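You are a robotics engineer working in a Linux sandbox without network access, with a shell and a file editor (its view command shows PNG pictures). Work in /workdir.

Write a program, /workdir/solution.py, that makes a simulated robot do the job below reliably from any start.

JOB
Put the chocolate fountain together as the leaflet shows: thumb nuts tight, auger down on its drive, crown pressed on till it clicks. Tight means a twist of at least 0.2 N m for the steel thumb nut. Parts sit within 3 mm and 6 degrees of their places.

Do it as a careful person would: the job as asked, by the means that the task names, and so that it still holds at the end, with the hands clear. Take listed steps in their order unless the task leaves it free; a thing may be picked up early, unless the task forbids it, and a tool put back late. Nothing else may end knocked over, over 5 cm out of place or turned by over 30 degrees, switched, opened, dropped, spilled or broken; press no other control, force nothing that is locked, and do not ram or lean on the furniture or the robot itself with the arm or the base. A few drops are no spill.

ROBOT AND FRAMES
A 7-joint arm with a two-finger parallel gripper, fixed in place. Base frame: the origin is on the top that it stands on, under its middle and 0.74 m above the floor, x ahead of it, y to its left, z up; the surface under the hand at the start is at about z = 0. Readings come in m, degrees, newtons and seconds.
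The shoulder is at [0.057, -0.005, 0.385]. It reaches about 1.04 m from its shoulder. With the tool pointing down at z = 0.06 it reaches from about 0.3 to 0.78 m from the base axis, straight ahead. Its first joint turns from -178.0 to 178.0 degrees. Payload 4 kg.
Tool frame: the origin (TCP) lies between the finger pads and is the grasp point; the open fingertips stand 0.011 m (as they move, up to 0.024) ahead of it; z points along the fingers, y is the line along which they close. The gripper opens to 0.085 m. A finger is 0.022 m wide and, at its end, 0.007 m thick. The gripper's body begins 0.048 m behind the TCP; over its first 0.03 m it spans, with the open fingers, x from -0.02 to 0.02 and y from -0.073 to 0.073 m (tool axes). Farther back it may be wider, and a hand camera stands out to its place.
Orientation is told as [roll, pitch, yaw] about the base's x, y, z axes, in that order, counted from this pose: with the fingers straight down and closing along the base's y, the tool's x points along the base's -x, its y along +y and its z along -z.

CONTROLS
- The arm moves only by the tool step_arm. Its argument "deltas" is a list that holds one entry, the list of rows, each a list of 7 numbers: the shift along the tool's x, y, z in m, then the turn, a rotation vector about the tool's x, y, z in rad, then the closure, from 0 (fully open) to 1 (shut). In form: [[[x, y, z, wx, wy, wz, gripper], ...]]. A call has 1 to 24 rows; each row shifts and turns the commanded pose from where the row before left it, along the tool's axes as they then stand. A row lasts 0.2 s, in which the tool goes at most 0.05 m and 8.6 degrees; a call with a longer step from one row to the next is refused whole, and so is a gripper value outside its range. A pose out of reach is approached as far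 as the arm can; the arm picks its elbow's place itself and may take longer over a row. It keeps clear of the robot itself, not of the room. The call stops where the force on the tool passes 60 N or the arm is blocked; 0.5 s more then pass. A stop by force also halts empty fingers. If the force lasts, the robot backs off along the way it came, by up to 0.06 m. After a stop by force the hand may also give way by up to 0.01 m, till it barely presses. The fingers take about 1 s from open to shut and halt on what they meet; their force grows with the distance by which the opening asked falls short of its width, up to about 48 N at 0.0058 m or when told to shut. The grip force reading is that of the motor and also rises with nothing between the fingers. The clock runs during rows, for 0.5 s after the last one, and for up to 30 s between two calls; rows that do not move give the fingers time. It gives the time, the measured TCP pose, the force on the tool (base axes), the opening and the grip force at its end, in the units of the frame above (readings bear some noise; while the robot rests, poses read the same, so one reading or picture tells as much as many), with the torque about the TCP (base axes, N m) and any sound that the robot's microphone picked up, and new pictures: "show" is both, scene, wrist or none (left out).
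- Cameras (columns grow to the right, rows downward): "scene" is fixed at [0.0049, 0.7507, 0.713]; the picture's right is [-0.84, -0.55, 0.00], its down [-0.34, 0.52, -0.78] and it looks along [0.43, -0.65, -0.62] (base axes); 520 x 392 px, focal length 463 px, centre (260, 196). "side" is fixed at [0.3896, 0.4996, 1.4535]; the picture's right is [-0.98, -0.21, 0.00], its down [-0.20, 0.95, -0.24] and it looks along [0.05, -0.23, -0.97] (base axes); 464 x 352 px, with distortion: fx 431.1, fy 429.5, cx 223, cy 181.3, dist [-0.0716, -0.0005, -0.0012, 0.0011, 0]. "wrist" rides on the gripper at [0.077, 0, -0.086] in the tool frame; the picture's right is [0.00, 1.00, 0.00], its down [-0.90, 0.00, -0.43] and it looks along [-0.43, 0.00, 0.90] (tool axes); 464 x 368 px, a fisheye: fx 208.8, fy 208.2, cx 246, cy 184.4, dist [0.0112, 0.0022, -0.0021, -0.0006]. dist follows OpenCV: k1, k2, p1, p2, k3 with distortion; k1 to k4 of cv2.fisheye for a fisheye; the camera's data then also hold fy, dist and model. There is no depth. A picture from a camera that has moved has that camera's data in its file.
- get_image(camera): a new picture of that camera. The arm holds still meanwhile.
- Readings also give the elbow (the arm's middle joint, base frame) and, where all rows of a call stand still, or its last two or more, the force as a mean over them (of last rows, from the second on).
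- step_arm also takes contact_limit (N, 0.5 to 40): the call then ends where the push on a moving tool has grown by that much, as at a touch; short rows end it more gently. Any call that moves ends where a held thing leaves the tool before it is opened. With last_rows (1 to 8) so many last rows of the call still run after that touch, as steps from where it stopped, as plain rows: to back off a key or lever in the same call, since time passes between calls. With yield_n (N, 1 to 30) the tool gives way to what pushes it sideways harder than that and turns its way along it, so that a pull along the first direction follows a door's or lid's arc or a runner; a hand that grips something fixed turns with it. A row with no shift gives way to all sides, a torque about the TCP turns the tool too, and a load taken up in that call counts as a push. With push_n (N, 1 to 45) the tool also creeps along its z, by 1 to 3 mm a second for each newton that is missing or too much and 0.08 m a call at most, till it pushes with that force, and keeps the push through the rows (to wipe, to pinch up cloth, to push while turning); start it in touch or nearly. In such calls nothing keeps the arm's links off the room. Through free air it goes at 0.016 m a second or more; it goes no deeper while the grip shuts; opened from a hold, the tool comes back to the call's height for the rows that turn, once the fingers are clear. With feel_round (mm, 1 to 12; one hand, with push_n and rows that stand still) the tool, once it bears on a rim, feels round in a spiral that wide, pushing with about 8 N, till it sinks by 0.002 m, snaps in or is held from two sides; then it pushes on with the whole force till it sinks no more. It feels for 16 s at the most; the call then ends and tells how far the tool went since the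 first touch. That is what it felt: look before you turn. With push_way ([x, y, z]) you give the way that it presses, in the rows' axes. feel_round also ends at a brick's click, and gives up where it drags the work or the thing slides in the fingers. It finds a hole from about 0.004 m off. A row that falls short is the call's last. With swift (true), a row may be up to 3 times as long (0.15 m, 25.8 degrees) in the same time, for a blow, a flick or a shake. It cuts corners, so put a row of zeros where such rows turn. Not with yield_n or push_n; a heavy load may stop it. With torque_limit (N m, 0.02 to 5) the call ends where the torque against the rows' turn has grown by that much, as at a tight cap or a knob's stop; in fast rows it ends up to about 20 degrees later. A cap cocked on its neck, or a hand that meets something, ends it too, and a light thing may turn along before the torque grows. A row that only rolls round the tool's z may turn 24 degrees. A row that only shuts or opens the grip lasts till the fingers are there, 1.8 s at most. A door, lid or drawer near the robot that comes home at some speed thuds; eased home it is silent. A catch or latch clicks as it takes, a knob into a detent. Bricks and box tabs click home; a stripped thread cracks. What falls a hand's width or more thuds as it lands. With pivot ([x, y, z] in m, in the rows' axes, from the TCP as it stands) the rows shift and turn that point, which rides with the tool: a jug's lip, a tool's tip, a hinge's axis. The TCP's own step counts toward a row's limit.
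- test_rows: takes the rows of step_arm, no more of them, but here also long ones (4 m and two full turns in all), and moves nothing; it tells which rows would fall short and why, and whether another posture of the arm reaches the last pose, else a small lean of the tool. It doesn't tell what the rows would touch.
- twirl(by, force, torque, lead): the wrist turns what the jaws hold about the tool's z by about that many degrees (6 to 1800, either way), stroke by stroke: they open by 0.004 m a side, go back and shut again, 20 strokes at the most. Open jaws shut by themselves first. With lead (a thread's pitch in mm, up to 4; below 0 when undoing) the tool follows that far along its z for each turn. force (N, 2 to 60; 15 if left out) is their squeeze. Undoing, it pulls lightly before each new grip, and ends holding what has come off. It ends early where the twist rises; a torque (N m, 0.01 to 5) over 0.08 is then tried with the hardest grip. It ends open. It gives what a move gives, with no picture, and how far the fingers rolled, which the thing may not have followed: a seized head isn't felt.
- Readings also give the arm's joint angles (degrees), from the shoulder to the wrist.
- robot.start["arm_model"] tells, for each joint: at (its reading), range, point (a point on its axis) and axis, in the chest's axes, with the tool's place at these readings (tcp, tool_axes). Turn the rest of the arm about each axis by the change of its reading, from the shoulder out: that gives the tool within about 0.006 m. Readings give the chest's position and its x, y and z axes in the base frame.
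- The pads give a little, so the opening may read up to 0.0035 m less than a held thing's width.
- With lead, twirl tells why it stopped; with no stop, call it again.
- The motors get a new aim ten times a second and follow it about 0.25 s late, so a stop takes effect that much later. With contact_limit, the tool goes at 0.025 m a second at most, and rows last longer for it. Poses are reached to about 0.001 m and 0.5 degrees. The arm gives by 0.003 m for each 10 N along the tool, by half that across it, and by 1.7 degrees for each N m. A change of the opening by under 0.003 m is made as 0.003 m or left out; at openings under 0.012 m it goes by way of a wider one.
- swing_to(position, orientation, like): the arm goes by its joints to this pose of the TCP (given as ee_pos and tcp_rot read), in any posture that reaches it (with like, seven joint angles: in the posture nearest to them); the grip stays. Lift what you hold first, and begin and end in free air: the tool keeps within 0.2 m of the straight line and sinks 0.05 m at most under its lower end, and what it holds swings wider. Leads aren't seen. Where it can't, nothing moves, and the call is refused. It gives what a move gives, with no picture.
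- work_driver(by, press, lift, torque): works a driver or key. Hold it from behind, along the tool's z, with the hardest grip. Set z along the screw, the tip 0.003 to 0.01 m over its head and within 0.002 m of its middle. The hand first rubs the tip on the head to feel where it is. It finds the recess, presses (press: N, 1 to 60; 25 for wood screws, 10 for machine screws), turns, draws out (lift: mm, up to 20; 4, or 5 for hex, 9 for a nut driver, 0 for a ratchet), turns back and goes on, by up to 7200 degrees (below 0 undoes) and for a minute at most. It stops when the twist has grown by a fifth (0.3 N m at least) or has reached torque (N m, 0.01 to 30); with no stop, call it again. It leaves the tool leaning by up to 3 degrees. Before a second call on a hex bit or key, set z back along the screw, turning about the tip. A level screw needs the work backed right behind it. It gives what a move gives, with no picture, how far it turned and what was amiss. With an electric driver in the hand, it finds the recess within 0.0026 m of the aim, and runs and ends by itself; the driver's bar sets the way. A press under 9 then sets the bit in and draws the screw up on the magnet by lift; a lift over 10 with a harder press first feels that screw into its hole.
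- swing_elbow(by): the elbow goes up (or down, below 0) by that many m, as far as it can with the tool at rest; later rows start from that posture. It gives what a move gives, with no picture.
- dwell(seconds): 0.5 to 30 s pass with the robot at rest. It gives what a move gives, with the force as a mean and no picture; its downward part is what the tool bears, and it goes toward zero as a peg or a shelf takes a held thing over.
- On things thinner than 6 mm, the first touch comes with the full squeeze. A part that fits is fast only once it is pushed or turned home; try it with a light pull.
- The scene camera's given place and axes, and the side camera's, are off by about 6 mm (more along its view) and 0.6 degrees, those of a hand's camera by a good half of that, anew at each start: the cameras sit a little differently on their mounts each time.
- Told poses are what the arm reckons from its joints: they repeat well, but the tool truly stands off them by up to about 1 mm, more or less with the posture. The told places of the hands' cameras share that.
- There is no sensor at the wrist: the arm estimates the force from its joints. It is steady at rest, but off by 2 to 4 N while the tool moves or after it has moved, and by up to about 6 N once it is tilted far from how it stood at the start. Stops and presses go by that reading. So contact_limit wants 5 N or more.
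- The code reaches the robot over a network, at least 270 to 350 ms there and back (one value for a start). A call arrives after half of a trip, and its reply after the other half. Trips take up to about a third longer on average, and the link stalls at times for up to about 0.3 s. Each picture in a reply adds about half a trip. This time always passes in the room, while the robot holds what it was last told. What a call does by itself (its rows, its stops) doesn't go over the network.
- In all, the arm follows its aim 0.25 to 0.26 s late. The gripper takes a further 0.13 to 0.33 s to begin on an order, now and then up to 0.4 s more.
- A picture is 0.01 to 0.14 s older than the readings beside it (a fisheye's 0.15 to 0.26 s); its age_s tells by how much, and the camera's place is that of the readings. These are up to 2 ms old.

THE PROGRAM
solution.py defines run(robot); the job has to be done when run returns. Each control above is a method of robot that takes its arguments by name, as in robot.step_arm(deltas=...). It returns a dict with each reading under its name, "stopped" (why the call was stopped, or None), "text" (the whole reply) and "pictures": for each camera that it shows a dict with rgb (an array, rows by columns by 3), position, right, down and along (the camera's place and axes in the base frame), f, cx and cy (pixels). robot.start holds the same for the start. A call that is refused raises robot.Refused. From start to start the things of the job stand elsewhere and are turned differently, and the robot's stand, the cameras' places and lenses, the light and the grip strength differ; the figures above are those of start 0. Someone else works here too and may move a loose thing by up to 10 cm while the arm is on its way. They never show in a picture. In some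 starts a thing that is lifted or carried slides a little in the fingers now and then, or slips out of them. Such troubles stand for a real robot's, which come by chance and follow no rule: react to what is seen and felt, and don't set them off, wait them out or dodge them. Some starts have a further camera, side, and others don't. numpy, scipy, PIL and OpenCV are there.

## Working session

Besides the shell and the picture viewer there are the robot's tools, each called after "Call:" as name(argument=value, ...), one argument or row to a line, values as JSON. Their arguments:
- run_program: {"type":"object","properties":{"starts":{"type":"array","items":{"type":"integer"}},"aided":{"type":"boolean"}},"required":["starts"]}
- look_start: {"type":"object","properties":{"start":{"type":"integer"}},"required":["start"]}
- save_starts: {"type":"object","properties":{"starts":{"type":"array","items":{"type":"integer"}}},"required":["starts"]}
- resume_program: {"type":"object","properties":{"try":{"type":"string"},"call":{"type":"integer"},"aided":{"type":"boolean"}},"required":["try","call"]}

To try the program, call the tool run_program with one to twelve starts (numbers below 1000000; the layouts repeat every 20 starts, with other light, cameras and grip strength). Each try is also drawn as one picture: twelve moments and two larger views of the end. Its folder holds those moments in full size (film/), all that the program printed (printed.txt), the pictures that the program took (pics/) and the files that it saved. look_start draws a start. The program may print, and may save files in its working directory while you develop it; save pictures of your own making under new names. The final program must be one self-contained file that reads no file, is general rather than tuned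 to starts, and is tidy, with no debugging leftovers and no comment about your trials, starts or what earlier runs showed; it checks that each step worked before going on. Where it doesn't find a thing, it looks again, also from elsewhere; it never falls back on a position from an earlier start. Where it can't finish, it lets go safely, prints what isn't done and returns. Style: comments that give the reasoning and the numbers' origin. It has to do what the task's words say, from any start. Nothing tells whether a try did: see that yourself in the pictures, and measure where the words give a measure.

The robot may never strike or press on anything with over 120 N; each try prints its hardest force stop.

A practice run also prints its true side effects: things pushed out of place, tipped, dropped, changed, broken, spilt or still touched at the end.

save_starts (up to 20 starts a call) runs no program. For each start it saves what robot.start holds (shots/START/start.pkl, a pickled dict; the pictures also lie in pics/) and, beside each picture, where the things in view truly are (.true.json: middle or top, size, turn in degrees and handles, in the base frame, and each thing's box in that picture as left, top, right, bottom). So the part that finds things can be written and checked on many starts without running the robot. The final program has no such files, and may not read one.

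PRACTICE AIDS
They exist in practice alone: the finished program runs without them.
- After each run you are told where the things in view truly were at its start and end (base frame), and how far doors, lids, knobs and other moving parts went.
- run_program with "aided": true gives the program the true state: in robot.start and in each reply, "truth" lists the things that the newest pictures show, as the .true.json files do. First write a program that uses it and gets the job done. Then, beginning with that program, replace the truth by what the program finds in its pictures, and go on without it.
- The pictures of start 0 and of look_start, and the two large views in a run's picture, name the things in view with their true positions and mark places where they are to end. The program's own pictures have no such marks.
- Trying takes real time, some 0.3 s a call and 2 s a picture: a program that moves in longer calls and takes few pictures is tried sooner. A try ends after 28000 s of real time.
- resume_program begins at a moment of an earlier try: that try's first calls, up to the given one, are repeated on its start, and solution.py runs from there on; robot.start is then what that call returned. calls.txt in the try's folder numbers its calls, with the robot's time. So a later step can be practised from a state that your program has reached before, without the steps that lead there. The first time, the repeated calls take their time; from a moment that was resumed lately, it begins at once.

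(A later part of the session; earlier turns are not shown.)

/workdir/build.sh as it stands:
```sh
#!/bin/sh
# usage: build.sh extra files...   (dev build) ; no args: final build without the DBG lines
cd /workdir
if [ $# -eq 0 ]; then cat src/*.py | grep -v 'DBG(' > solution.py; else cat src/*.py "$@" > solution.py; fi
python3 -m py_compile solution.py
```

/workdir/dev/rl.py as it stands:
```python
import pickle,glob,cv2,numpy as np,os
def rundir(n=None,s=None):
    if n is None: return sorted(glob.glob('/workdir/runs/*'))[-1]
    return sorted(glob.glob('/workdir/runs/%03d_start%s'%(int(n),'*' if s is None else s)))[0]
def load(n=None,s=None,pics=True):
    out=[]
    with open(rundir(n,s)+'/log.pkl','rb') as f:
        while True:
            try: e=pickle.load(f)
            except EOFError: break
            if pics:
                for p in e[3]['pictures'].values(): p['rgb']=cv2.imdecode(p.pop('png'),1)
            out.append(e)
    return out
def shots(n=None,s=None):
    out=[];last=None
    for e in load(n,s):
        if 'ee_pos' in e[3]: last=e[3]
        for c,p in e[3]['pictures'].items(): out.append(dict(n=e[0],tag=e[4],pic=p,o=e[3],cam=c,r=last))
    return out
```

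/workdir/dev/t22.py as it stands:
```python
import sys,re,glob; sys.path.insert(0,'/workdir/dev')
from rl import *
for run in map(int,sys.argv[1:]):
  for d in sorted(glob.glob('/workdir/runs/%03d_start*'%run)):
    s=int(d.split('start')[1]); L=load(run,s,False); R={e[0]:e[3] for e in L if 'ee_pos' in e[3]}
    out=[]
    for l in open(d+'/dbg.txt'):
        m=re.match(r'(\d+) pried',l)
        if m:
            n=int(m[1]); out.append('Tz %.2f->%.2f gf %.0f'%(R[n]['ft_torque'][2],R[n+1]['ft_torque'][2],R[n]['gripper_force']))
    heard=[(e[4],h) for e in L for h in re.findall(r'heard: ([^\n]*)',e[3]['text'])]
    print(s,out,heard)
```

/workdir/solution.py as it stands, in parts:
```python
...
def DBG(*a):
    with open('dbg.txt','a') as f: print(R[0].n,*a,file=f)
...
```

```bash
cd /workdir; for d in runs/041_*; do echo -n "$(basename $d): "; grep -E "felt auger|down auger" $d/dbg.txt | awk '{printf "%s %s | ", $2, ($2=="down"?$5:$4)}'; echo; done; sed -n '/== small/,/== crown/p' runs/041_start187/dbg.txt | cut -c1-120; echo; for k in large middle small "sleeve" crown; do echo -n "$k: "; grep -h "down $k" runs/03[569]_*/dbg.txt runs/041_*/dbg.txt | sed 's/.*stop //' | awk '{print $1}' | sort -n | awk '{a[NR]=$1} END{print NR, a[1],a[2],a[3],a[int(NR*.1)],a[int(NR*.5)],a[int(NR*.9)],a[NR-2],a[NR-1],a[NR]}'; done; python3 dev/t22.py 41 | cut -c1-120
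```

```text
041_start182: down 8.0 | felt -0.6 | 
041_start184: down 7.9 | felt 0.7 | 
041_start185: down 6.3 | felt 0.0 | 
041_start186: down 10.8 | felt 0.2 | 
041_start187: down 8.7 | felt 0.5 | 
041_start188: down 10.8 | felt -0.8 | 
041_start189: down 9.0 | felt 8.6 | felt -0.1 | 
041_start190: down 7.8 | felt 0.2 | 
041_start191: down 8.9 | felt 9.3 | felt 0.6 | 
041_start192: down 7.9 | felt -0.1 | 
041_start193: down 9.0 | felt 0.2 | 
041_start194: down 7.1 | felt 0.2 | 
406 == small 1010.3
410 there small [1.7 0.0 0.0] 0.38
413 there small [-1.2 -1.1 0.0] 0.33
419 hold small [0.2 -0.1 -4.3] 0.2 tilt 1.3 s 0.29/0.34
421 hold small [-0.2 -0.5 -8.3] 0.6 tilt 4.0 s 0.42/0.34
423 enter small [0.0 0.0] stop 204.1 [-1.9 -2.5 1.9]
425 down small stop -9.9 [-0.7 -2.2 2.1]
425 TROUBLE it does not come to rest at the right height
440 base views [0.4 -0.1] 0.61 0.63
440 base moved [0.0 -0.4] turn 0.0 at [572.2 135.1] -39.2
445 far small [('[809.8 -105.0 25.0]', 0, 0.44)]
450 likeliest [(0, np.float64(0.48), 0.35), (0, np.float64(0.48), 0.37), (0, np.float64(0.48), 0.35), (6, np.float64(0.3
450 found small [810.2 -104.9 23.5] tilt 0 0.35
453 there small [-0.5 0.2 0.0] 0.35
456 there small [0.5 -0.3 -0.0] 0.32
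462 hold small [0.5 -0.3 0.5] 0.6 tilt 0.1 s 0.31/0.33
464 hold small [0.4 0.4 2.4] 0.5 tilt 1.3 s 0.42/0.33
466 enter small [0.0 0.0] stop 203.8 [-1.7 -3.2 1.6]
468 down small stop -1.0 [0.0 -1.1 1.2]
470 == crown 1154.3

large: 47 -2.3 -2.2 -0.9 -0.4 0.1 0.7 0.9 1.5 2.8
middle: 47 -3.4 -2.9 -2.9 -2.8 0.2 0.5 0.7 0.7 0.7
small: 82 -9.9 -6.8 -2.6 -0.5 5.9 6.9 7.0 7.0 7.0
sleeve: 94 -1.1 -0.9 -0.9 -0.2 0.1 0.5 0.7 0.8 0.8
crown: 47 0.7 0.8 0.8 0.8 1.2 1.5 1.6 1.6 2.1
182 ['Tz 0.70->0.39 gf 46', 'Tz 0.25->-0.13 gf 42'] [('crown', 'snap')]
184 ['Tz 0.66->0.20 gf 30', 'Tz 0.47->0.05 gf 31'] [('crown', 'snap')]
185 ['Tz 0.34->0.06 gf 47', 'Tz 0.32->0.08 gf 35'] [('crown', 'snap')]
186 ['Tz 0.41->0.05 gf 40', 'Tz 0.69->0.04 gf 43'] [('crown', 'snap')]
187 ['Tz 0.46->0.06 gf 40', 'Tz 0.51->0.20 gf 39'] [('crown', 'snap')]
188 ['Tz 0.35->0.04 gf 27', 'Tz 0.30->-0.27 gf 31'] [('crown', 'snap')]
189 ['Tz 0.31->-0.12 gf 34', 'Tz 0.49->-0.22 gf 36'] [('crown', 'snap')]
190 ['Tz 0.38->-0.03 gf 38', 'Tz 0.72->-0.11 gf 37'] [('crown', 'snap')]
191 ['Tz 0.49->-0.02 gf 37', 'Tz 0.55->-0.01 gf 41'] [('crown', 'snap')]
192 ['Tz 0.41->0.11 gf 45', 'Tz 0.64->0.03 gf 46'] [('crown', 'snap')]
193 ['Tz 0.36->-0.04 gf 44', 'Tz 1.06->0.24 gf 38'] [('crown', 'snap')]
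194 ['Tz 0.35->-0.02 gf 37', 'Tz 0.30->-0.09 gf 40'] [('crown', 'snap')]
```

```bash
cd /workdir && cat > dev/t34.py <<'E'
import glob,re,collections,numpy as np,sys
D=collections.defaultdict(list)
for f in sorted(glob.glob('runs/0*/dbg.txt')):
    if int(f[5:8]) not in (35,36,39,41,42,43,44): continue
    tag=f[5:8]+'_'+f.split('start')[1][:-8]; cur=None; ent=collections.Counter(); last_nut={}; npress=collections.Counter()
    for l in open(f):
        w=l.split(); n=w[0]
        if w[1]=='==': cur=' '.join(w[2:-1])
        if m:=re.match(r'\d+ there (\w+)( \d)? \[(.*)\] (\S+)',l): D['there '+m[1]].append((float(m[4]),tag,n))
        if m:=re.match(r'\d+ ends .* (\S+) (\S+)$',l): D['ends ratio'].append((float(m[2])/float(m[1]),tag,n))
        if m:=re.match(r'\d+ seen (\w+)( \d)? \[(.*)\] (\S+)',l):
            if m[1]!='auger': D['seen s '+m[1]].append((float(m[4]),tag,n)); D['seen z '+m[1]].append((float(m[3].split()[2]),tag,n))
        if m:=re.match(r'\d+ base \[(.*)\] (\S+)',l): D['base s'].append((float(m[2]),tag,n))
        if m:=re.match(r'\d+ base views \[(.*)\] (\S+) (\S+)',l): D['base views s'].append((max(float(m[2]),float(m[3])),tag,n)); D['base views d'].append((np.hypot(*map(float,m[1].split())),tag,n))
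        if m:=re.match(r'\d+ enter (\w+)',l): ent[cur]+=1
        if m:=re.match(r'\d+ nut \[.*\] z (\S+) (\S+)',l): last_nut[cur]=(float(m[1]),tag,n); D['nut s'].append((float(m[2]),tag,n))
        if m:=re.match(r'\d+ press (\d+) (\S+)',l): npress[cur]=(int(m[1]),float(m[2]),n)
        if m:=re.match(r'\d+ stop (\d+)',l): D['stop stroke'].append((int(m[1]),tag,n))
        if 'not pried' in l: D['not pried'].append((1,tag,n))
    for k,v in ent.items(): D['enters '+k.split()[0]].append((v,tag,''))
    for k,v in last_nut.items(): D['nut final z'].append(v)
    for k,v in npress.items(): D['press N '+k].append((v[0],tag,v[2])); D['press left '+k].append((v[1],tag,v[2]))
for k in sorted(D):
    v=sorted(D[k]); a=[x[0] for x in v]
    print('%-18s n%3d  lo %s  med %.2f  hi %s   (%s %s | %s %s)'%(k,len(a),' '.join('%.2f'%x for x in a[:3]),np.median(a),' '.join('%.2f'%x for x in a[-3:]),*v[0][1:],*v[-1][1:]))
E
python3 dev/t34.py
```

```text
base s             n380  lo 0.30 0.31 0.33  med 0.49  hi 0.66 0.68 0.69   (036_241 82 | 036_181 69)
base views d       n108  lo 0.00 0.10 0.10  med 0.58  hi 1.53 1.61 2.24   (035_141 600 | 036_301 252)
base views s       n108  lo 0.36 0.41 0.43  med 0.54  hi 0.62 0.62 0.63   (041_191 29 | 041_187 440)
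ends ratio         n216  lo 0.31 0.35 0.36  med 0.44  hi 1.27 1.39 1.40   (036_143 105 | 036_261 208)
enters auger       n 47  lo 1.00 1.00 1.00  med 1.00  hi 1.00 1.00 1.00   (035_140  | 041_194 )
enters column      n 48  lo 1.00 1.00 1.00  med 1.00  hi 3.00 4.00 5.00   (035_140  | 035_141 )
enters crown       n 47  lo 1.00 1.00 1.00  med 1.00  hi 1.00 1.00 3.00   (035_140  | 041_193 )
enters large       n 47  lo 1.00 1.00 1.00  med 1.00  hi 1.00 1.00 3.00   (035_140  | 036_241 )
enters middle      n 47  lo 1.00 1.00 1.00  med 1.00  hi 1.00 1.00 1.00   (035_140  | 041_194 )
enters nut         n 95  lo 1.00 1.00 1.00  med 1.00  hi 3.00 4.00 4.00   (035_140  | 039_180 )
enters seal        n 48  lo 1.00 1.00 1.00  med 1.00  hi 1.00 1.00 1.00   (035_140  | 041_194 )
enters sleeve      n 94  lo 1.00 1.00 1.00  med 1.00  hi 1.00 1.00 1.00   (035_140  | 041_194 )
enters small       n 47  lo 1.00 1.00 1.00  med 1.00  hi 1.00 1.00 2.00   (035_140  | 041_187 )
not pried          n 57  lo 1.00 1.00 1.00  med 1.00  hi 1.00 1.00 1.00   (035_140 132 | 041_193 310)
nut final z        n 95  lo 75.10 75.40 75.50  med 76.20  hi 77.10 77.10 77.70   (036_301 397 | 041_191 183)
nut s              n496  lo 0.24 0.27 0.28  med 0.46  hi 0.59 0.60 0.62   (041_193 245 | 036_146 228)
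press N crown      n 47  lo 14.00 14.00 20.00  med 26.00  hi 38.00 38.00 38.00   (035_155 558 | 039_176 566)
press N seal       n 48  lo 14.00 14.00 14.00  med 14.00  hi 26.00 26.00 26.00   (035_140 55 | 041_191 57)
press left crown   n 47  lo -1.90 -1.70 -1.60  med -1.10  hi -0.60 -0.50 -0.50   (041_182 512 | 039_180 452)
press left seal    n 48  lo -0.50 -0.40 -0.30  med 0.10  hi 0.50 0.50 0.60   (041_188 58 | 035_144 56)
seen s column      n 48  lo 0.32 0.33 0.35  med 0.39  hi 0.44 0.45 0.46   (036_161 95 | 036_145 129)
seen s crown       n 47  lo 0.34 0.35 0.36  med 0.39  hi 0.43 0.43 0.43   (041_189 458 | 041_184 477)
seen s nut         n  3  lo 0.14 0.17 0.18  med 0.17  hi 0.14 0.17 0.18   (035_141 411 | 035_141 471)
seen s seal        n 48  lo 0.43 0.44 0.46  med 0.50  hi 0.55 0.56 0.56   (036_181 69 | 041_185 59)
seen z column      n 48  lo -3.60 -3.60 -3.40  med -1.60  hi 0.50 0.70 1.30   (039_156 96 | 039_176 93)
seen z crown       n 47  lo -4.80 -3.30 -2.10  med -0.50  hi 0.60 0.70 1.50   (041_188 470 | 039_183 450)
seen z nut         n  3  lo -6.20 -6.10 -3.20  med -6.10  hi -6.20 -6.10 -3.20   (035_141 471 | 035_141 411)
seen z seal        n 48  lo -2.00 -1.80 -1.60  med 0.30  hi 1.10 1.10 2.10   (041_188 63 | 041_182 60)
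stop stroke        n151  lo 0.00 0.00 1.00  med 24.00  hi 48.00 49.00 50.00   (039_177 117 | 041_190 362)
there auger        n 94  lo 0.28 0.31 0.31  med 0.57  hi 0.68 0.68 0.68   (036_161 361 | 041_188 308)
there column       n 96  lo 0.41 0.41 0.43  med 0.50  hi 0.58 0.59 0.60   (041_191 65 | 039_156 80)
there crown        n100  lo 0.36 0.37 0.38  med 0.44  hi 0.52 0.53 0.53   (041_191 435 | 039_159 431)
there large        n100  lo 0.34 0.34 0.35  med 0.45  hi 0.52 0.52 0.56   (039_156 317 | 041_192 319)
there middle       n 99  lo 0.06 0.36 0.37  med 0.45  hi 0.51 0.53 0.53   (035_151 407 | 039_173 363)
there nut          n252  lo 0.10 0.11 0.21  med 0.52  hi 0.68 0.68 0.70   (041_184 90 | 036_143 105)
there seal         n108  lo 0.05 0.06 0.06  med 0.72  hi 0.78 0.78 0.79   (041_194 35 | 041_185 32)
there sleeve       n188  lo 0.36 0.37 0.39  med 0.49  hi 0.58 0.58 0.60   (041_193 432 | 036_281 455)
there small        n100  lo 0.06 0.26 0.26  med 0.33  hi 0.42 0.42 0.44   (041_190 503 | 041_188 423)
```

```bash
cd /workdir && ./build.sh && cmp solution.py final_c.py && grep -c "DBG\|pickle\|open(" solution.py; md5sum solution.py
```

```text
0
e8d7b2a310e654c056bff1dfa55218ef  solution.py
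```

Call:
run_program(
  starts=[195,196,197,198,199,242,243,244,245,246,247,341],
)

```text
start 195: the program ran to its end; ended at 1207 s after 522 calls; force stops 0; side effects: none; picture: runs/042_start195/film.png
truly, at the start (base frame, m): chocolate fountain base middle [0.44, 0.082, 0.047], turned 162.0 degrees; shaft seal middle [0.328, 0.269, 0.024], turned 131.0 degrees; fountain column middle [0.152, 0.174, 0.105], turned 131.0 degrees; fountain auger middle [0.07, 0.268, 0.104], turned 131.0 degrees; large fountain tier middle [0.669, -0.199, 0.025], turned 134.0 degrees; spacer sleeve middle [0.259, 0.211, 0.032], turned 131.0 degrees; middle fountain tier middle [0.661, -0.043, 0.025], turned 134.0 degrees; spacer sleeve middle [0.201, 0.277, 0.032], turned 131.0 degrees; small fountain tier middle [0.792, -0.101, 0.025], turned 134.0 degrees; fountain crown middle [0.143, 0.343, 0.034], turned 131.0 degrees; steel thumb nut middle [0.275, 0.329, 0.028], turned 131.0 degrees; steel thumb nut middle [0.222, 0.389, 0.028], turned 131.0 degrees; fountain parts board middle [0.194, 0.27, 0.01], turned 131.0 degrees
truly, at the end (base frame, m): chocolate fountain base middle [0.439, 0.082, 0.047], turned 163.0 degrees; shaft seal middle [0.44, 0.082, 0.064], turned 57.0 degrees; fountain column middle [0.439, 0.083, 0.157], turned 163.0 degrees; fountain auger middle [0.44, 0.082, 0.168], turned 80.0 degrees; large fountain tier middle [0.44, 0.082, 0.121], turned 119.0 degrees; spacer sleeve middle [0.439, 0.082, 0.154], turned 131.0 degrees; middle fountain tier middle [0.439, 0.082, 0.164], turned 134.0 degrees; spacer sleeve middle [0.439, 0.082, 0.197], turned 116.0 degrees; small fountain tier middle [0.439, 0.082, 0.207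], turned 118.0 degrees; fountain crown middle [0.439, 0.083, 0.246], turned -167.0 degrees; steel thumb nut middle [0.39, 0.097, 0.083], turned -92.0 degrees; steel thumb nut middle [0.489, 0.067, 0.083], turned 26.0 degrees; fountain leaflet middle [0.362, -0.24, 0.133], turned 132.0 degrees; fountain tray middle [0.681, -0.115, 0.006], turned 134.0 degrees
The fountain is put together.

start 196: the program ran to its end; ended at 1079 s after 446 calls; force stops 0; side effects: none; picture: runs/042_start196/film.png
truly, at the start (base frame, m): chocolate fountain base middle [0.51, 0.12, 0.047], turned -143.0 degrees; shaft seal middle [0.387, 0.259, 0.024], turned 124.0 degrees; fountain column middle [0.199, 0.188, 0.105], turned 124.0 degrees; fountain auger middle [0.13, 0.293, 0.104], turned 124.0 degrees; large fountain tier middle [0.722, -0.237, 0.025], turned 134.0 degrees; spacer sleeve middle [0.311, 0.211, 0.032], turned 124.0 degrees; middle fountain tier middle [0.713, -0.081, 0.025], turned 134.0 degrees; spacer sleeve middle [0.262, 0.284, 0.032], turned 124.0 degrees; small fountain tier middle [0.844, -0.138, 0.025], turned 134.0 degrees; fountain crown middle [0.213, 0.357, 0.034], turned 124.0 degrees; steel thumb nut middle [0.343, 0.325, 0.028], turned 124.0 degrees; steel thumb nut middle [0.298, 0.392, 0.028], turned 124.0 degrees
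truly, at the end (base frame, m): chocolate fountain base middle [0.509, 0.12, 0.047], turned -142.0 degrees; shaft seal middle [0.51, 0.121, 0.064], turned 98.0 degrees; fountain column middle [0.51, 0.12, 0.157], turned 37.0 degrees; fountain auger middle [0.51, 0.12, 0.168], turned 35.0 degrees; large fountain tier middle [0.51, 0.12, 0.121], turned 164.0 degrees; spacer sleeve middle [0.51, 0.121, 0.154], turned 123.0 degrees; middle fountain tier middle [0.51, 0.121, 0.164], turned 150.0 degrees; spacer sleeve middle [0.51, 0.12, 0.197], turned 109.0 degrees; small fountain tier middle [0.51, 0.12, 0.207], turned 120.0 degrees; fountain crown middle [0.51, 0.12, 0.246], turned 63.0 degrees; steel thumb nut middle [0.551, 0.152, 0.083], turned 154.0 degrees; steel thumb nut middle [0.468, 0.089, 0.083], turned -36.0 degrees; fountain parts board middle [0.254, 0.278, 0.01], turned 124.0 degrees
The fountain is put together.

start 197: the program ran to its end; ended at 1114 s after 472 calls; force stops 0; side effects: none; picture: runs/042_start197/film.png
truly, at the start (base frame, m): chocolate fountain base middle [0.467, 0.037, 0.047], turned -115.0 degrees; shaft seal middle [0.344, 0.289, 0.024], turned 133.0 degrees; fountain column middle [0.17, 0.189, 0.105], turned 133.0 degrees; fountain auger middle [0.085, 0.28, 0.104], turned 133.0 degrees; large fountain tier middle [0.639, -0.272, 0.025], turned 130.0 degrees; spacer sleeve middle [0.276, 0.229, 0.032], turned 133.0 degrees; middle fountain tier middle [0.641, -0.116, 0.025], turned 130.0 degrees; spacer sleeve middle [0.216, 0.293, 0.032], turned 133.0 degrees; small fountain tier middle [0.768, -0.181, 0.025], turned 130.0 degrees; fountain crown middle [0.157, 0.358, 0.034], turned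 133.0 degrees; steel thumb nut middle [0.289, 0.347, 0.028], turned 133.0 degrees; steel thumb nut middle [0.235, 0.406, 0.028], turned 133.0 degrees
truly, at the end (base frame, m): chocolate fountain base middle [0.467, 0.038, 0.047], turned -115.0 degrees; shaft seal middle [0.468, 0.037, 0.064], turned 59.0 degrees; fountain column middle [0.467, 0.037, 0.157], turned 65.0 degrees; fountain auger middle [0.467, 0.038, 0.168], turned 68.0 degrees; large fountain tier middle [0.467, 0.037, 0.121], turned 135.0 degrees; spacer sleeve middle [0.467, 0.037, 0.197], turned 117.0 degrees; middle fountain tier middle [0.467, 0.037, 0.164], turned 130.0 degrees; spacer sleeve middle [0.467, 0.037, 0.153], turned 118.0 degrees; small fountain tier middle [0.467, 0.037, 0.207], turned 114.0 degrees; fountain crown middle [0.467, 0.037, 0.246], turned -151.0 degrees; steel thumb nut middle [0.445, -0.01, 0.083], turned -20.0 degrees; steel thumb nut middle [0.489, 0.085, 0.083], turned 156.0 degrees; fountain tray middle [0.657, -0.189, 0.006], turned 130.0 degrees
The fountain is put together.

start 198: the program ran to its end; ended at 1119 s after 470 calls; force stops 0; side effects: none; picture: runs/042_start198/film.png
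truly, at the start (base frame, m): chocolate fountain base middle [0.475, 0.133, 0.047], turned 56.0 degrees; shaft seal middle [0.365, 0.317, 0.024], turned 130.0 degrees; fountain column middle [0.186, 0.227, 0.105], turned 130.0 degrees; fountain auger middle [0.106, 0.323, 0.104], turned 130.0 degrees; large fountain tier middle [0.692, -0.163, 0.025], turned 131.0 degrees; spacer sleeve middle [0.294, 0.261, 0.032], turned 130.0 degrees; middle fountain tier middle [0.691, -0.007, 0.025], turned 131.0 degrees; spacer sleeve middle [0.238, 0.329, 0.032], turned 130.0 degrees; small fountain tier middle [0.819, -0.07, 0.025], turned 131.0 degrees; fountain crown middle [0.182, 0.397, 0.034], turned 130.0 degrees; steel thumb nut middle [0.314, 0.379, 0.028], turned 130.0 degrees; steel thumb nut middle [0.262, 0.44, 0.028], turned 130.0 degrees; fountain parts board middle [0.23, 0.322, 0.01], turned 130.0 degrees
truly, at the end (base frame, m): chocolate fountain base middle [0.475, 0.133, 0.047], turned 55.0 degrees; shaft seal middle [0.475, 0.133, 0.064], turned 100.0 degrees; fountain column middle [0.476, 0.133, 0.157], turned 55.0 degrees; fountain auger middle [0.475, 0.133, 0.168], turned 56.0 degrees; large fountain tier middle [0.476, 0.133, 0.121], turned -154.0 degrees; spacer sleeve middle [0.476, 0.133, 0.154], turned 85.0 degrees; middle fountain tier middle [0.476, 0.133, 0.164], turned 162.0 degrees; spacer sleeve middle [0.476, 0.132, 0.197], turned 69.0 degrees; small fountain tier middle [0.475, 0.132, 0.207], turned -169.0 degrees; fountain crown middle [0.476, 0.133, 0.246], turned 41.0 degrees; steel thumb nut middle [0.445, 0.09, 0.083], turned -31.0 degrees; steel thumb nut middle [0.505, 0.176, 0.083], turned 164.0 degrees
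seal: not as it was, looking again
The fountain is put together.

start 199: the program ran to its end; ended at 1093 s after 477 calls; force stops 0; side effects: none; picture: runs/042_start199/film.png
truly, at the start (base frame, m): chocolate fountain base middle [0.402, -0.229, 0.047], turned -69.0 degrees; shaft seal middle [0.401, 0.007, 0.024], turned 87.0 degrees; fountain column middle [0.208, 0.062, 0.105], turned 87.0 degrees; fountain auger middle [0.214, 0.187, 0.104], turned 87.0 degrees; large fountain tier middle [0.294, -0.608, 0.025], turned 88.0 degrees; spacer sleeve middle [0.311, 0.014, 0.032], turned 87.0 degrees; middle fountain tier middle [0.399, -0.493, 0.025], turned 88.0 degrees; spacer sleeve middle [0.315, 0.101, 0.032], turned 87.0 degrees; small fountain tier middle [0.45, -0.626, 0.025], turned 88.0 degrees; fountain crown middle [0.32, 0.189, 0.034], turned 87.0 degrees; steel thumb nut middle [0.405, 0.087, 0.028], turned 87.0 degrees; steel thumb nut middle [0.409, 0.167, 0.028], turned 87.0 degrees; fountain parts board middle [0.305, 0.102, 0.01], turned 87.0 degrees
truly, at the end (base frame, m): chocolate fountain base middle [0.402, -0.229, 0.047], turned -69.0 degrees; shaft seal middle [0.402, -0.23, 0.064], turned 66.0 degrees; fountain column middle [0.402, -0.229, 0.157], turned 110.0 degrees; fountain auger middle [0.402, -0.229, 0.168], turned 25.0 degrees; large fountain tier middle [0.402, -0.23, 0.121], turned 89.0 degrees; spacer sleeve middle [0.402, -0.23, 0.154], turned 72.0 degrees; middle fountain tier middle [0.402, -0.23, 0.164], turned 89.0 degrees; spacer sleeve middle [0.402, -0.229, 0.197], turned 57.0 degrees; small fountain tier middle [0.402, -0.229, 0.208], turned 74.0 degrees; fountain crown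 middle [0.402, -0.229, 0.246], turned 131.0 degrees; steel thumb nut middle [0.42, -0.278, 0.083], turned -13.0 degrees; steel thumb nut middle [0.383, -0.181, 0.083], turned -144.0 degrees; fountain tray middle [0.362, -0.558, 0.006], turned 88.0 degrees
The fountain is put together.

start 242: the program ran to its end; ended at 1210 s after 533 calls; force stops 0; side effects: none; picture: runs/042_start242/film.png
truly, at the start (base frame, m): chocolate fountain base middle [0.379, 0.115, 0.047], turned 46.0 degrees; shaft seal middle [0.289, 0.346, 0.024], turned 131.0 degrees; fountain column middle [0.112, 0.253, 0.105], turned 131.0 degrees; fountain auger middle [0.03, 0.348, 0.104], turned 131.0 degrees; large fountain tier middle [0.658, -0.189, 0.025], turned 142.0 degrees; spacer sleeve middle [0.22, 0.289, 0.032], turned 131.0 degrees; middle fountain tier middle [0.628, -0.036, 0.025], turned 142.0 degrees; spacer sleeve middle [0.162, 0.356, 0.032], turned 131.0 degrees; small fountain tier middle [0.766, -0.074, 0.025], turned 142.0 degrees; fountain crown middle [0.105, 0.423, 0.034], turned 131.0 degrees; steel thumb nut middle [0.237, 0.407, 0.028], turned 131.0 degrees; steel thumb nut middle [0.185, 0.468, 0.028], turned 131.0 degrees
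truly, at the end (base frame, m): chocolate fountain base middle [0.379, 0.114, 0.047], turned 45.0 degrees; shaft seal middle [0.379, 0.115, 0.064], turned 85.0 degrees; fountain column middle [0.378, 0.114, 0.157], turned 44.0 degrees; fountain auger middle [0.378, 0.114, 0.168], turned 41.0 degrees; large fountain tier middle [0.378, 0.114, 0.121], turned 142.0 degrees; spacer sleeve middle [0.378, 0.114, 0.154], turned 85.0 degrees; middle fountain tier middle [0.379, 0.114, 0.164], turned 157.0 degrees; spacer sleeve middle [0.378, 0.114, 0.197], turned 85.0 degrees; small fountain tier middle [0.378, 0.114, 0.207], turned -143.0 degrees; fountain crown middle [0.378, 0.114, 0.246], turned 42.0 degrees; steel thumb nut middle [0.342, 0.078, 0.083], turned 19.0 degrees; steel thumb nut middle [0.415, 0.151, 0.083], turned 160.0 degrees
The fountain is put together.

start 243: the program ran to its end; ended at 1447 s after 460 calls; force stops 0; side effects: cf nut1 on the floor; picture: runs/042_start243/film.png
truly, at the start (base frame, m): chocolate fountain base middle [0.483, 0.181, 0.047], turned 137.0 degrees; shaft seal middle [0.337, 0.374, 0.024], turned 133.0 degrees; fountain column middle [0.163, 0.274, 0.105], turned 133.0 degrees; fountain auger middle [0.078, 0.366, 0.104], turned 133.0 degrees; large fountain tier middle [0.653, -0.106, 0.025], turned 139.0 degrees; spacer sleeve middle [0.269, 0.314, 0.032], turned 133.0 degrees; middle fountain tier middle [0.632, 0.049, 0.025], turned 139.0 degrees; spacer sleeve middle [0.209, 0.379, 0.032], turned 133.0 degrees; small fountain tier middle [0.767, 0.003, 0.025], turned 139.0 degrees; fountain crown middle [0.149, 0.443, 0.034], turned 133.0 degrees; steel thumb nut middle [0.282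, 0.433, 0.028], turned 133.0 degrees; steel thumb nut middle [0.228, 0.491, 0.028], turned 133.0 degrees; fountain tray middle [0.658, -0.021, 0.006], turned 139.0 degrees; fountain leaflet middle [0.449, -0.257, 0.133], turned 147.0 degrees
truly, at the end (base frame, m): 
nut 1: the part slipped out of the fingers
nut 2: the part slipped out of the fingers
nut 2: the nut is not to be found
nut 2: the nut is not to be found
nut 2: the nut is not to be found
nut 2: the arm finds no way there
nut 2: the nut is not to be found
nut 2: the nut is not to be found
Stopped: the nut is not to be found.  Not fitted: nut 2, auger, large, sleeve 1, middle, sleeve 2, small, crown

start 244: the program ran to its end; ended at 1136 s after 461 calls; force stops 0; side effects: none; picture: runs/042_start244/film.png
truly, at the start (base frame, m): chocolate fountain base middle [0.544, 0.123, 0.047], turned 99.0 degrees; shaft seal middle [0.377, 0.353, 0.024], turned 146.0 degrees; fountain column middle [0.231, 0.216, 0.105], turned 146.0 degrees; fountain auger middle [0.127, 0.285, 0.104], turned 146.0 degrees; large fountain tier middle [0.745, -0.219, 0.025], turned 131.0 degrees; spacer sleeve middle [0.325, 0.279, 0.032], turned 146.0 degrees; middle fountain tier middle [0.743, -0.063, 0.025], turned 131.0 degrees; spacer sleeve middle [0.252, 0.328, 0.032], turned 146.0 degrees; small fountain tier middle [0.872, -0.125, 0.025], turned 131.0 degrees; fountain crown middle [0.179, 0.377, 0.034], turned 146.0 degrees; steel thumb nut middle [0.31, 0.397, 0.028], turned 146.0 degrees; steel thumb nut middle [0.244, 0.442, 0.028], turned 146.0 degrees; fountain parts board middle [0.246, 0.32, 0.01], turned 146.0 degrees
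truly, at the end (base frame, m): chocolate fountain base middle [0.543, 0.123, 0.047], turned 100.0 degrees; shaft seal middle [0.544, 0.124, 0.064], turned 127.0 degrees; fountain column middle [0.543, 0.123, 0.157], turned 100.0 degrees; fountain auger middle [0.544, 0.123, 0.168], turned 100.0 degrees; large fountain tier middle [0.544, 0.123, 0.121], turned -169.0 degrees; spacer sleeve middle [0.543, 0.123, 0.154], turned 84.0 degrees; middle fountain tier middle [0.543, 0.123, 0.164], turned 155.0 degrees; spacer sleeve middle [0.544, 0.123, 0.197], turned 71.0 degrees; small fountain tier middle [0.544, 0.123, 0.207], turned 116.0 degrees; fountain crown middle [0.543, 0.123, 0.246], turned 55.0 degrees; steel thumb nut middle [0.535, 0.175, 0.083], turned -77.0 degrees; steel thumb nut middle [0.552, 0.072, 0.083], turned -33.0 degrees; fountain leaflet middle [0.399, -0.215, 0.133], turned 123.0 degrees
The fountain is put together.

start 245: the program ran to its end; ended at 1071 s after 452 calls; force stops 0; side effects: none; picture: runs/042_start245/film.png
truly, at the start (base frame, m): chocolate fountain base middle [0.471, 0.09, 0.047], turned -121.0 degrees; shaft seal middle [0.393, 0.286, 0.024], turned 128.0 degrees; fountain column middle [0.212, 0.2, 0.105], turned 128.0 degrees; fountain auger middle [0.135, 0.298, 0.104], turned 128.0 degrees; large fountain tier middle [0.724, -0.191, 0.025], turned 130.0 degrees; spacer sleeve middle [0.321, 0.231, 0.032], turned 128.0 degrees; middle fountain tier middle [0.728, -0.035, 0.025], turned 130.0 degrees; spacer sleeve middle [0.267, 0.3, 0.032], turned 128.0 degrees; small fountain tier middle [0.854, -0.102, 0.025], turned 130.0 degrees; fountain crown middle [0.212, 0.369, 0.034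], turned 128.0 degrees; steel thumb nut middle [0.344, 0.348, 0.028], turned 128.0 degrees; steel thumb nut middle [0.294, 0.411, 0.028], turned 128.0 degrees; fountain parts board middle [0.259, 0.294, 0.01], turned 128.0 degrees
truly, at the end (base frame, m): chocolate fountain base middle [0.472, 0.09, 0.047], turned -121.0 degrees; shaft seal middle [0.472, 0.09, 0.064], turned 84.0 degrees; fountain column middle [0.472, 0.089, 0.157], turned 59.0 degrees; fountain auger middle [0.472, 0.09, 0.168], turned 63.0 degrees; large fountain tier middle [0.473, 0.09, 0.121], turned 129.0 degrees; spacer sleeve middle [0.472, 0.09, 0.154], turned 113.0 degrees; middle fountain tier middle [0.473, 0.089, 0.164], turned 114.0 degrees; spacer sleeve middle [0.472, 0.09, 0.197], turned 113.0 degrees; small fountain tier middle [0.472, 0.09, 0.207], turned 101.0 degrees; fountain crown middle [0.472, 0.089, 0.246], turned -140.0 degrees; steel thumb nut middle [0.498, 0.134, 0.083], turned 168.0 degrees; steel thumb nut middle [0.445, 0.045, 0.083], turned -24.0 degrees
The fountain is put together.

start 246: the program ran to its end; ended at 1088 s after 443 calls; force stops 0; side effects: none; picture: runs/042_start246/film.png
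truly, at the start (base frame, m): chocolate fountain base middle [0.458, 0.157, 0.047], turned 33.0 degrees; shaft seal middle [0.343, 0.316, 0.024], turned 131.0 degrees; fountain column middle [0.165, 0.224, 0.105], turned 131.0 degrees; fountain auger middle [0.084, 0.319, 0.104], turned 131.0 degrees; large fountain tier middle [0.685, -0.141, 0.025], turned 139.0 degrees; spacer sleeve middle [0.273, 0.259, 0.032], turned 131.0 degrees; middle fountain tier middle [0.663, 0.014, 0.025], turned 139.0 degrees; spacer sleeve middle [0.216, 0.326, 0.032], turned 131.0 degrees; small fountain tier middle [0.799, -0.032, 0.025], turned 139.0 degrees; fountain crown middle [0.158, 0.393, 0.034], turned 131.0 degrees; steel thumb nut middle [0.291, 0.377, 0.028], turned 131.0 degrees; steel thumb nut middle [0.239, 0.438, 0.028], turned 131.0 degrees; fountain parts board middle [0.208, 0.32, 0.01], turned 131.0 degrees
truly, at the end (base frame, m): chocolate fountain base middle [0.458, 0.157, 0.047], turned 32.0 degrees; shaft seal middle [0.459, 0.158, 0.064], turned 100.0 degrees; fountain column middle [0.459, 0.158, 0.157], turned 31.0 degrees; fountain auger middle [0.459, 0.157, 0.168], turned 34.0 degrees; large fountain tier middle [0.459, 0.157, 0.121], turned 139.0 degrees; spacer sleeve middle [0.459, 0.158, 0.153], turned 116.0 degrees; middle fountain tier middle [0.459, 0.157, 0.164], turned 154.0 degrees; spacer sleeve middle [0.459, 0.158, 0.196], turned 130.0 degrees; small fountain tier middle [0.459, 0.158, 0.207], turned 124.0 degrees; fountain crown middle [0.459, 0.158, 0.246], turned -139.0 degrees; steel thumb nut middle [0.502, 0.185, 0.083], turned 136.0 degrees; steel thumb nut middle [0.415, 0.13, 0.083], turned -10.0 degrees; fountain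 tray middle [0.69, -0.056, 0.006], turned 139.0 degrees
The fountain is put together.

start 247: the program ran to its end; ended at 1306 s after 522 calls; force stops 0; side effects: none; picture: runs/042_start247/film.png
truly, at the start (base frame, m): chocolate fountain base middle [0.572, 0.135, 0.047], turned -39.0 degrees; shaft seal middle [0.42, 0.313, 0.024], turned 135.0 degrees; fountain column middle [0.249, 0.208, 0.105], turned 135.0 degrees; fountain auger middle [0.162, 0.297, 0.104], turned 135.0 degrees; large fountain tier middle [0.689, -0.205, 0.025], turned 134.0 degrees; spacer sleeve middle [0.354, 0.251, 0.032], turned 135.0 degrees; middle fountain tier middle [0.679, -0.049, 0.025], turned 134.0 degrees; spacer sleeve middle [0.293, 0.314, 0.032], turned 135.0 degrees; small fountain tier middle [0.811, -0.105, 0.025], turned 134.0 degrees; fountain crown middle [0.231, 0.377, 0.034], turned 135.0 degrees; steel thumb nut middle [0.364, 0.37, 0.028], turned 135.0 degrees; steel thumb nut middle [0.308, 0.427, 0.028], turned 135.0 degrees; fountain parts board middle [0.285, 0.307, 0.01], turned 135.0 degrees
truly, at the end (base frame, m): chocolate fountain base middle [0.572, 0.135, 0.047], turned -39.0 degrees; shaft seal middle [0.573, 0.135, 0.064], turned 118.0 degrees; fountain column middle [0.572, 0.136, 0.157], turned 140.0 degrees; fountain auger middle [0.572, 0.135, 0.168], turned 47.0 degrees; large fountain tier middle [0.573, 0.136, 0.121], turned 164.0 degrees; spacer sleeve middle [0.573, 0.136, 0.154], turned 134.0 degrees; middle fountain tier middle [0.573, 0.136, 0.164], turned 164.0 degrees; spacer sleeve middle [0.572, 0.136, 0.197], turned -69.0 degrees; small fountain tier middle [0.573, 0.136, 0.207],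 turned 135.0 degrees; fountain crown middle [0.572, 0.136, 0.246], turned 74.0 degrees; steel thumb nut middle [0.532, 0.168, 0.083], turned -112.0 degrees; steel thumb nut middle [0.612, 0.102, 0.083], turned 9.0 degrees; fountain parts board middle [0.284, 0.306, 0.01], turned 134.0 degrees
sleeve 2: the part slipped out of the fingers
sleeve 2: it lies badly, setting it down better
sleeve 2: it lies badly, setting it down better
The fountain is put together.

start 341: the program ran to its end; ended at 1514 s after 569 calls; force stops 0; side effects: none; picture: runs/042_start341/film.png
truly, at the start (base frame, m): chocolate fountain base middle [0.46, 0.149, 0.047], turned 49.0 degrees; shaft seal middle [0.301, 0.262, 0.024], turned 121.0 degrees; fountain column middle [0.258, 0.295, 0.042], turned 117.0 degrees; fountain auger middle [0.048, 0.308, 0.104], turned 120.0 degrees; large fountain tier middle [0.628, -0.177, 0.025], turned 136.0 degrees; spacer sleeve middle [0.23, 0.222, 0.032], turned 126.0 degrees; middle fountain tier middle [0.614, -0.022, 0.025], turned 136.0 degrees; spacer sleeve middle [0.184, 0.32, 0.032], turned 122.0 degrees; small fountain tier middle [0.747, -0.074, 0.025], turned 136.0 degrees; fountain crown middle [0.133, 0.368, 0.034], turned 121.0 degrees; steel thumb nut middle [0.281, 0.354, 0.028], turned -5.0 degrees; steel thumb nut middle [0.219, 0.399, 0.028], turned 121.0 degrees; fountain tray middle [0.637, -0.093, 0.006], turned 136.0 degrees; fountain leaflet middle [0.347, -0.276, 0.133], turned 130.0 degrees
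truly, at the end (base frame, m): chocolate fountain base middle [0.46, 0.149, 0.047], turned 48.0 degrees; shaft seal middle [0.46, 0.149, 0.064], turned 105.0 degrees; fountain column middle [0.46, 0.15, 0.157], turned 48.0 degrees; fountain auger middle [0.46, 0.149, 0.168], turned 52.0 degrees; large fountain tier middle [0.46, 0.15, 0.121], turned 151.0 degrees; spacer sleeve middle [0.46, 0.149, 0.153], turned 157.0 degrees; middle fountain tier middle [0.46, 0.149, 0.164], turned 166.0 degrees; spacer sleeve middle [0.459, 0.15, 0.196], turned 108.0 degrees; small fountain tier middle [0.459, 0.15, 0.207], turned 141.0 degrees; fountain crown middle [0.46, 0.15, 0.246], turned -152.0 degrees; steel thumb nut middle [0.494, 0.188, 0.083], turned 170.0 degrees; steel thumb nut middle [0.425, 0.11, 0.083], turned -32.0 degrees; fountain tray middle [0.637, -0.093, 0.006], turned 136.0 degrees
nut 1: not as it was, looking again
nut 1: it lies badly, setting it down better
nut 1: it lies badly, setting it down better
The fountain is put together.
```

```bash
cd /workdir && md5sum solution.py final_c.py; sed -n 85,260p runs/042_start243/calls.txt | awk '{printf "%s:%s:%s ", $1,$2,substr($4,1,3)}'; echo; ls runs/042_start243/film
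```

```text
e8d7b2a310e654c056bff1dfa55218ef  solution.py
e8d7b2a310e654c056bff1dfa55218ef  final_c.py
85:167.4:ste 86:170.5:swi 87:170.9:get 88:172.2:ste 89:174.6:ste 90:174.9:get 91:177.0:ste 92:177.3:get 93:181.0:ste 94:183.1:swi 95:184.7:ste 96:186.3:ste 97:195.2:swi 98:195.5:get 99:201.1:swi 100:206.5:swi 101:206.8:get 102:213.7:swi 103:214.0:get 104:219.7:swi 105:220.8:ste 106:221.1:get 107:233.0:ste 108:235.4:swi 109:235.7:get 110:237.0:ste 111:239.6:ste 112:239.9:get 113:242.0:ste 114:242.3:get 115:245.8:ste 116:249.5:swi 117:251.6:swi 118:253.3:swi 119:258.2:swi 120:260.1:ste 121:260.4:get 122:262.5:ste 123:262.8:get 124:264.1:ste 125:266.8:ste 126:268.3:ste 127:269.7:ste 128:271.7:ste 129:273.2:ste 130:274.8:ste 131:277.4:swi 132:279.3:ste 133:282.4:ste 134:284.8:ste 135:285.2:get 136:288.8:ste 137:289.2:get 138:294.8:ste 139:297.8:ste 140:303.1:ste 141:306.2:ste 142:311.1:ste 143:314.1:ste 144:319.0:ste 145:322.1:ste 146:327.5:ste 147:331.4:ste 148:336.8:ste 149:337.2:get 150:340.8:ste 151:341.1:get 152:346.3:ste 153:349.4:ste 154:354.4:ste 155:357.9:ste 156:363.3:ste 157:366.4:ste 158:371.8:ste 159:374.9:ste 160:380.3:ste 161:383.5:ste 162:388.7:ste 163:389.8:ste 164:390.9:ste 165:391.9:ste 166:392.9:ste 167:394.1:ste 168:395.1:ste 169:396.3:ste 170:397.4:ste 171:398.5:ste 172:399.5:ste 173:400.5:ste 174:406.0:ste 175:409.3:ste 176:414.7:ste 177:417.8:ste 178:422.7:ste 179:425.7:ste 180:431.2:ste 181:434.2:ste 182:439.1:ste 183:442.2:ste 184:447.6:ste 185:447.9:get 186:451.1:ste 187:451.6:get 188:457.2:ste 189:460.2:ste 190:466.0:ste 191:469.0:ste 192:474.6:ste 193:477.8:ste 194:483.4:ste 195:486.5:ste 196:491.9:ste 197:495.1:ste 198:500.4:ste 199:500.7:get 200:502.6:ste 201:506.1:ste 202:508.5:ste 203:509.6:ste 204:510.6:ste 205:511.9:ste 206:514.1:ste 207:514.4:get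 208:518.4:ste 209:518.8:get 210:521.0:ste 211:522.7:ste 212:524.7:ste 213:528.1:swi 214:529.3:ste 215:529.6:get 216:531.0:ste 217:533.6:ste 218:534.0:get 219:536.2:ste 220:536.5:get 221:540.1:ste 222:542.9:swi 223:544.5:ste 224:546.3:ste 225:550.3:swi 226:554.2:swi 227:554.5:get 228:559.4:swi 229:559.7:get 230:566.8:swi 231:572.1:swi 232:572.5:get 233:587.3:swi 234:587.6:get 235:593.9:swi 236:594.2:get 237:598.0:swi 238:601.7:swi 239:602.0:get 240:620.6:swi 241:624.5:swi 242:624.9:get 243:629.0:swi 244:629.4:get 245:645.0:ste 246:646.9:ste 247:650.8:swi 248:654.4:swi 249:654.7:get 250:656.4:ste 251:661.5:swi 252:666.6:swi 253:667.7:ste 254:668.0:get 255:671.0:ste 256:674.5:swi 257:675.9:ste 258:676.2:get 259:681.7:swi 260:682.0:get 
00_0s.png
01_52s.png
02_101s.png
03_152s.png
04_220s.png
05_311s.png
06_483s.png
07_682s.png
08_846s.png
09_1007s.png
10_1251s.png
11_1447s.png
```

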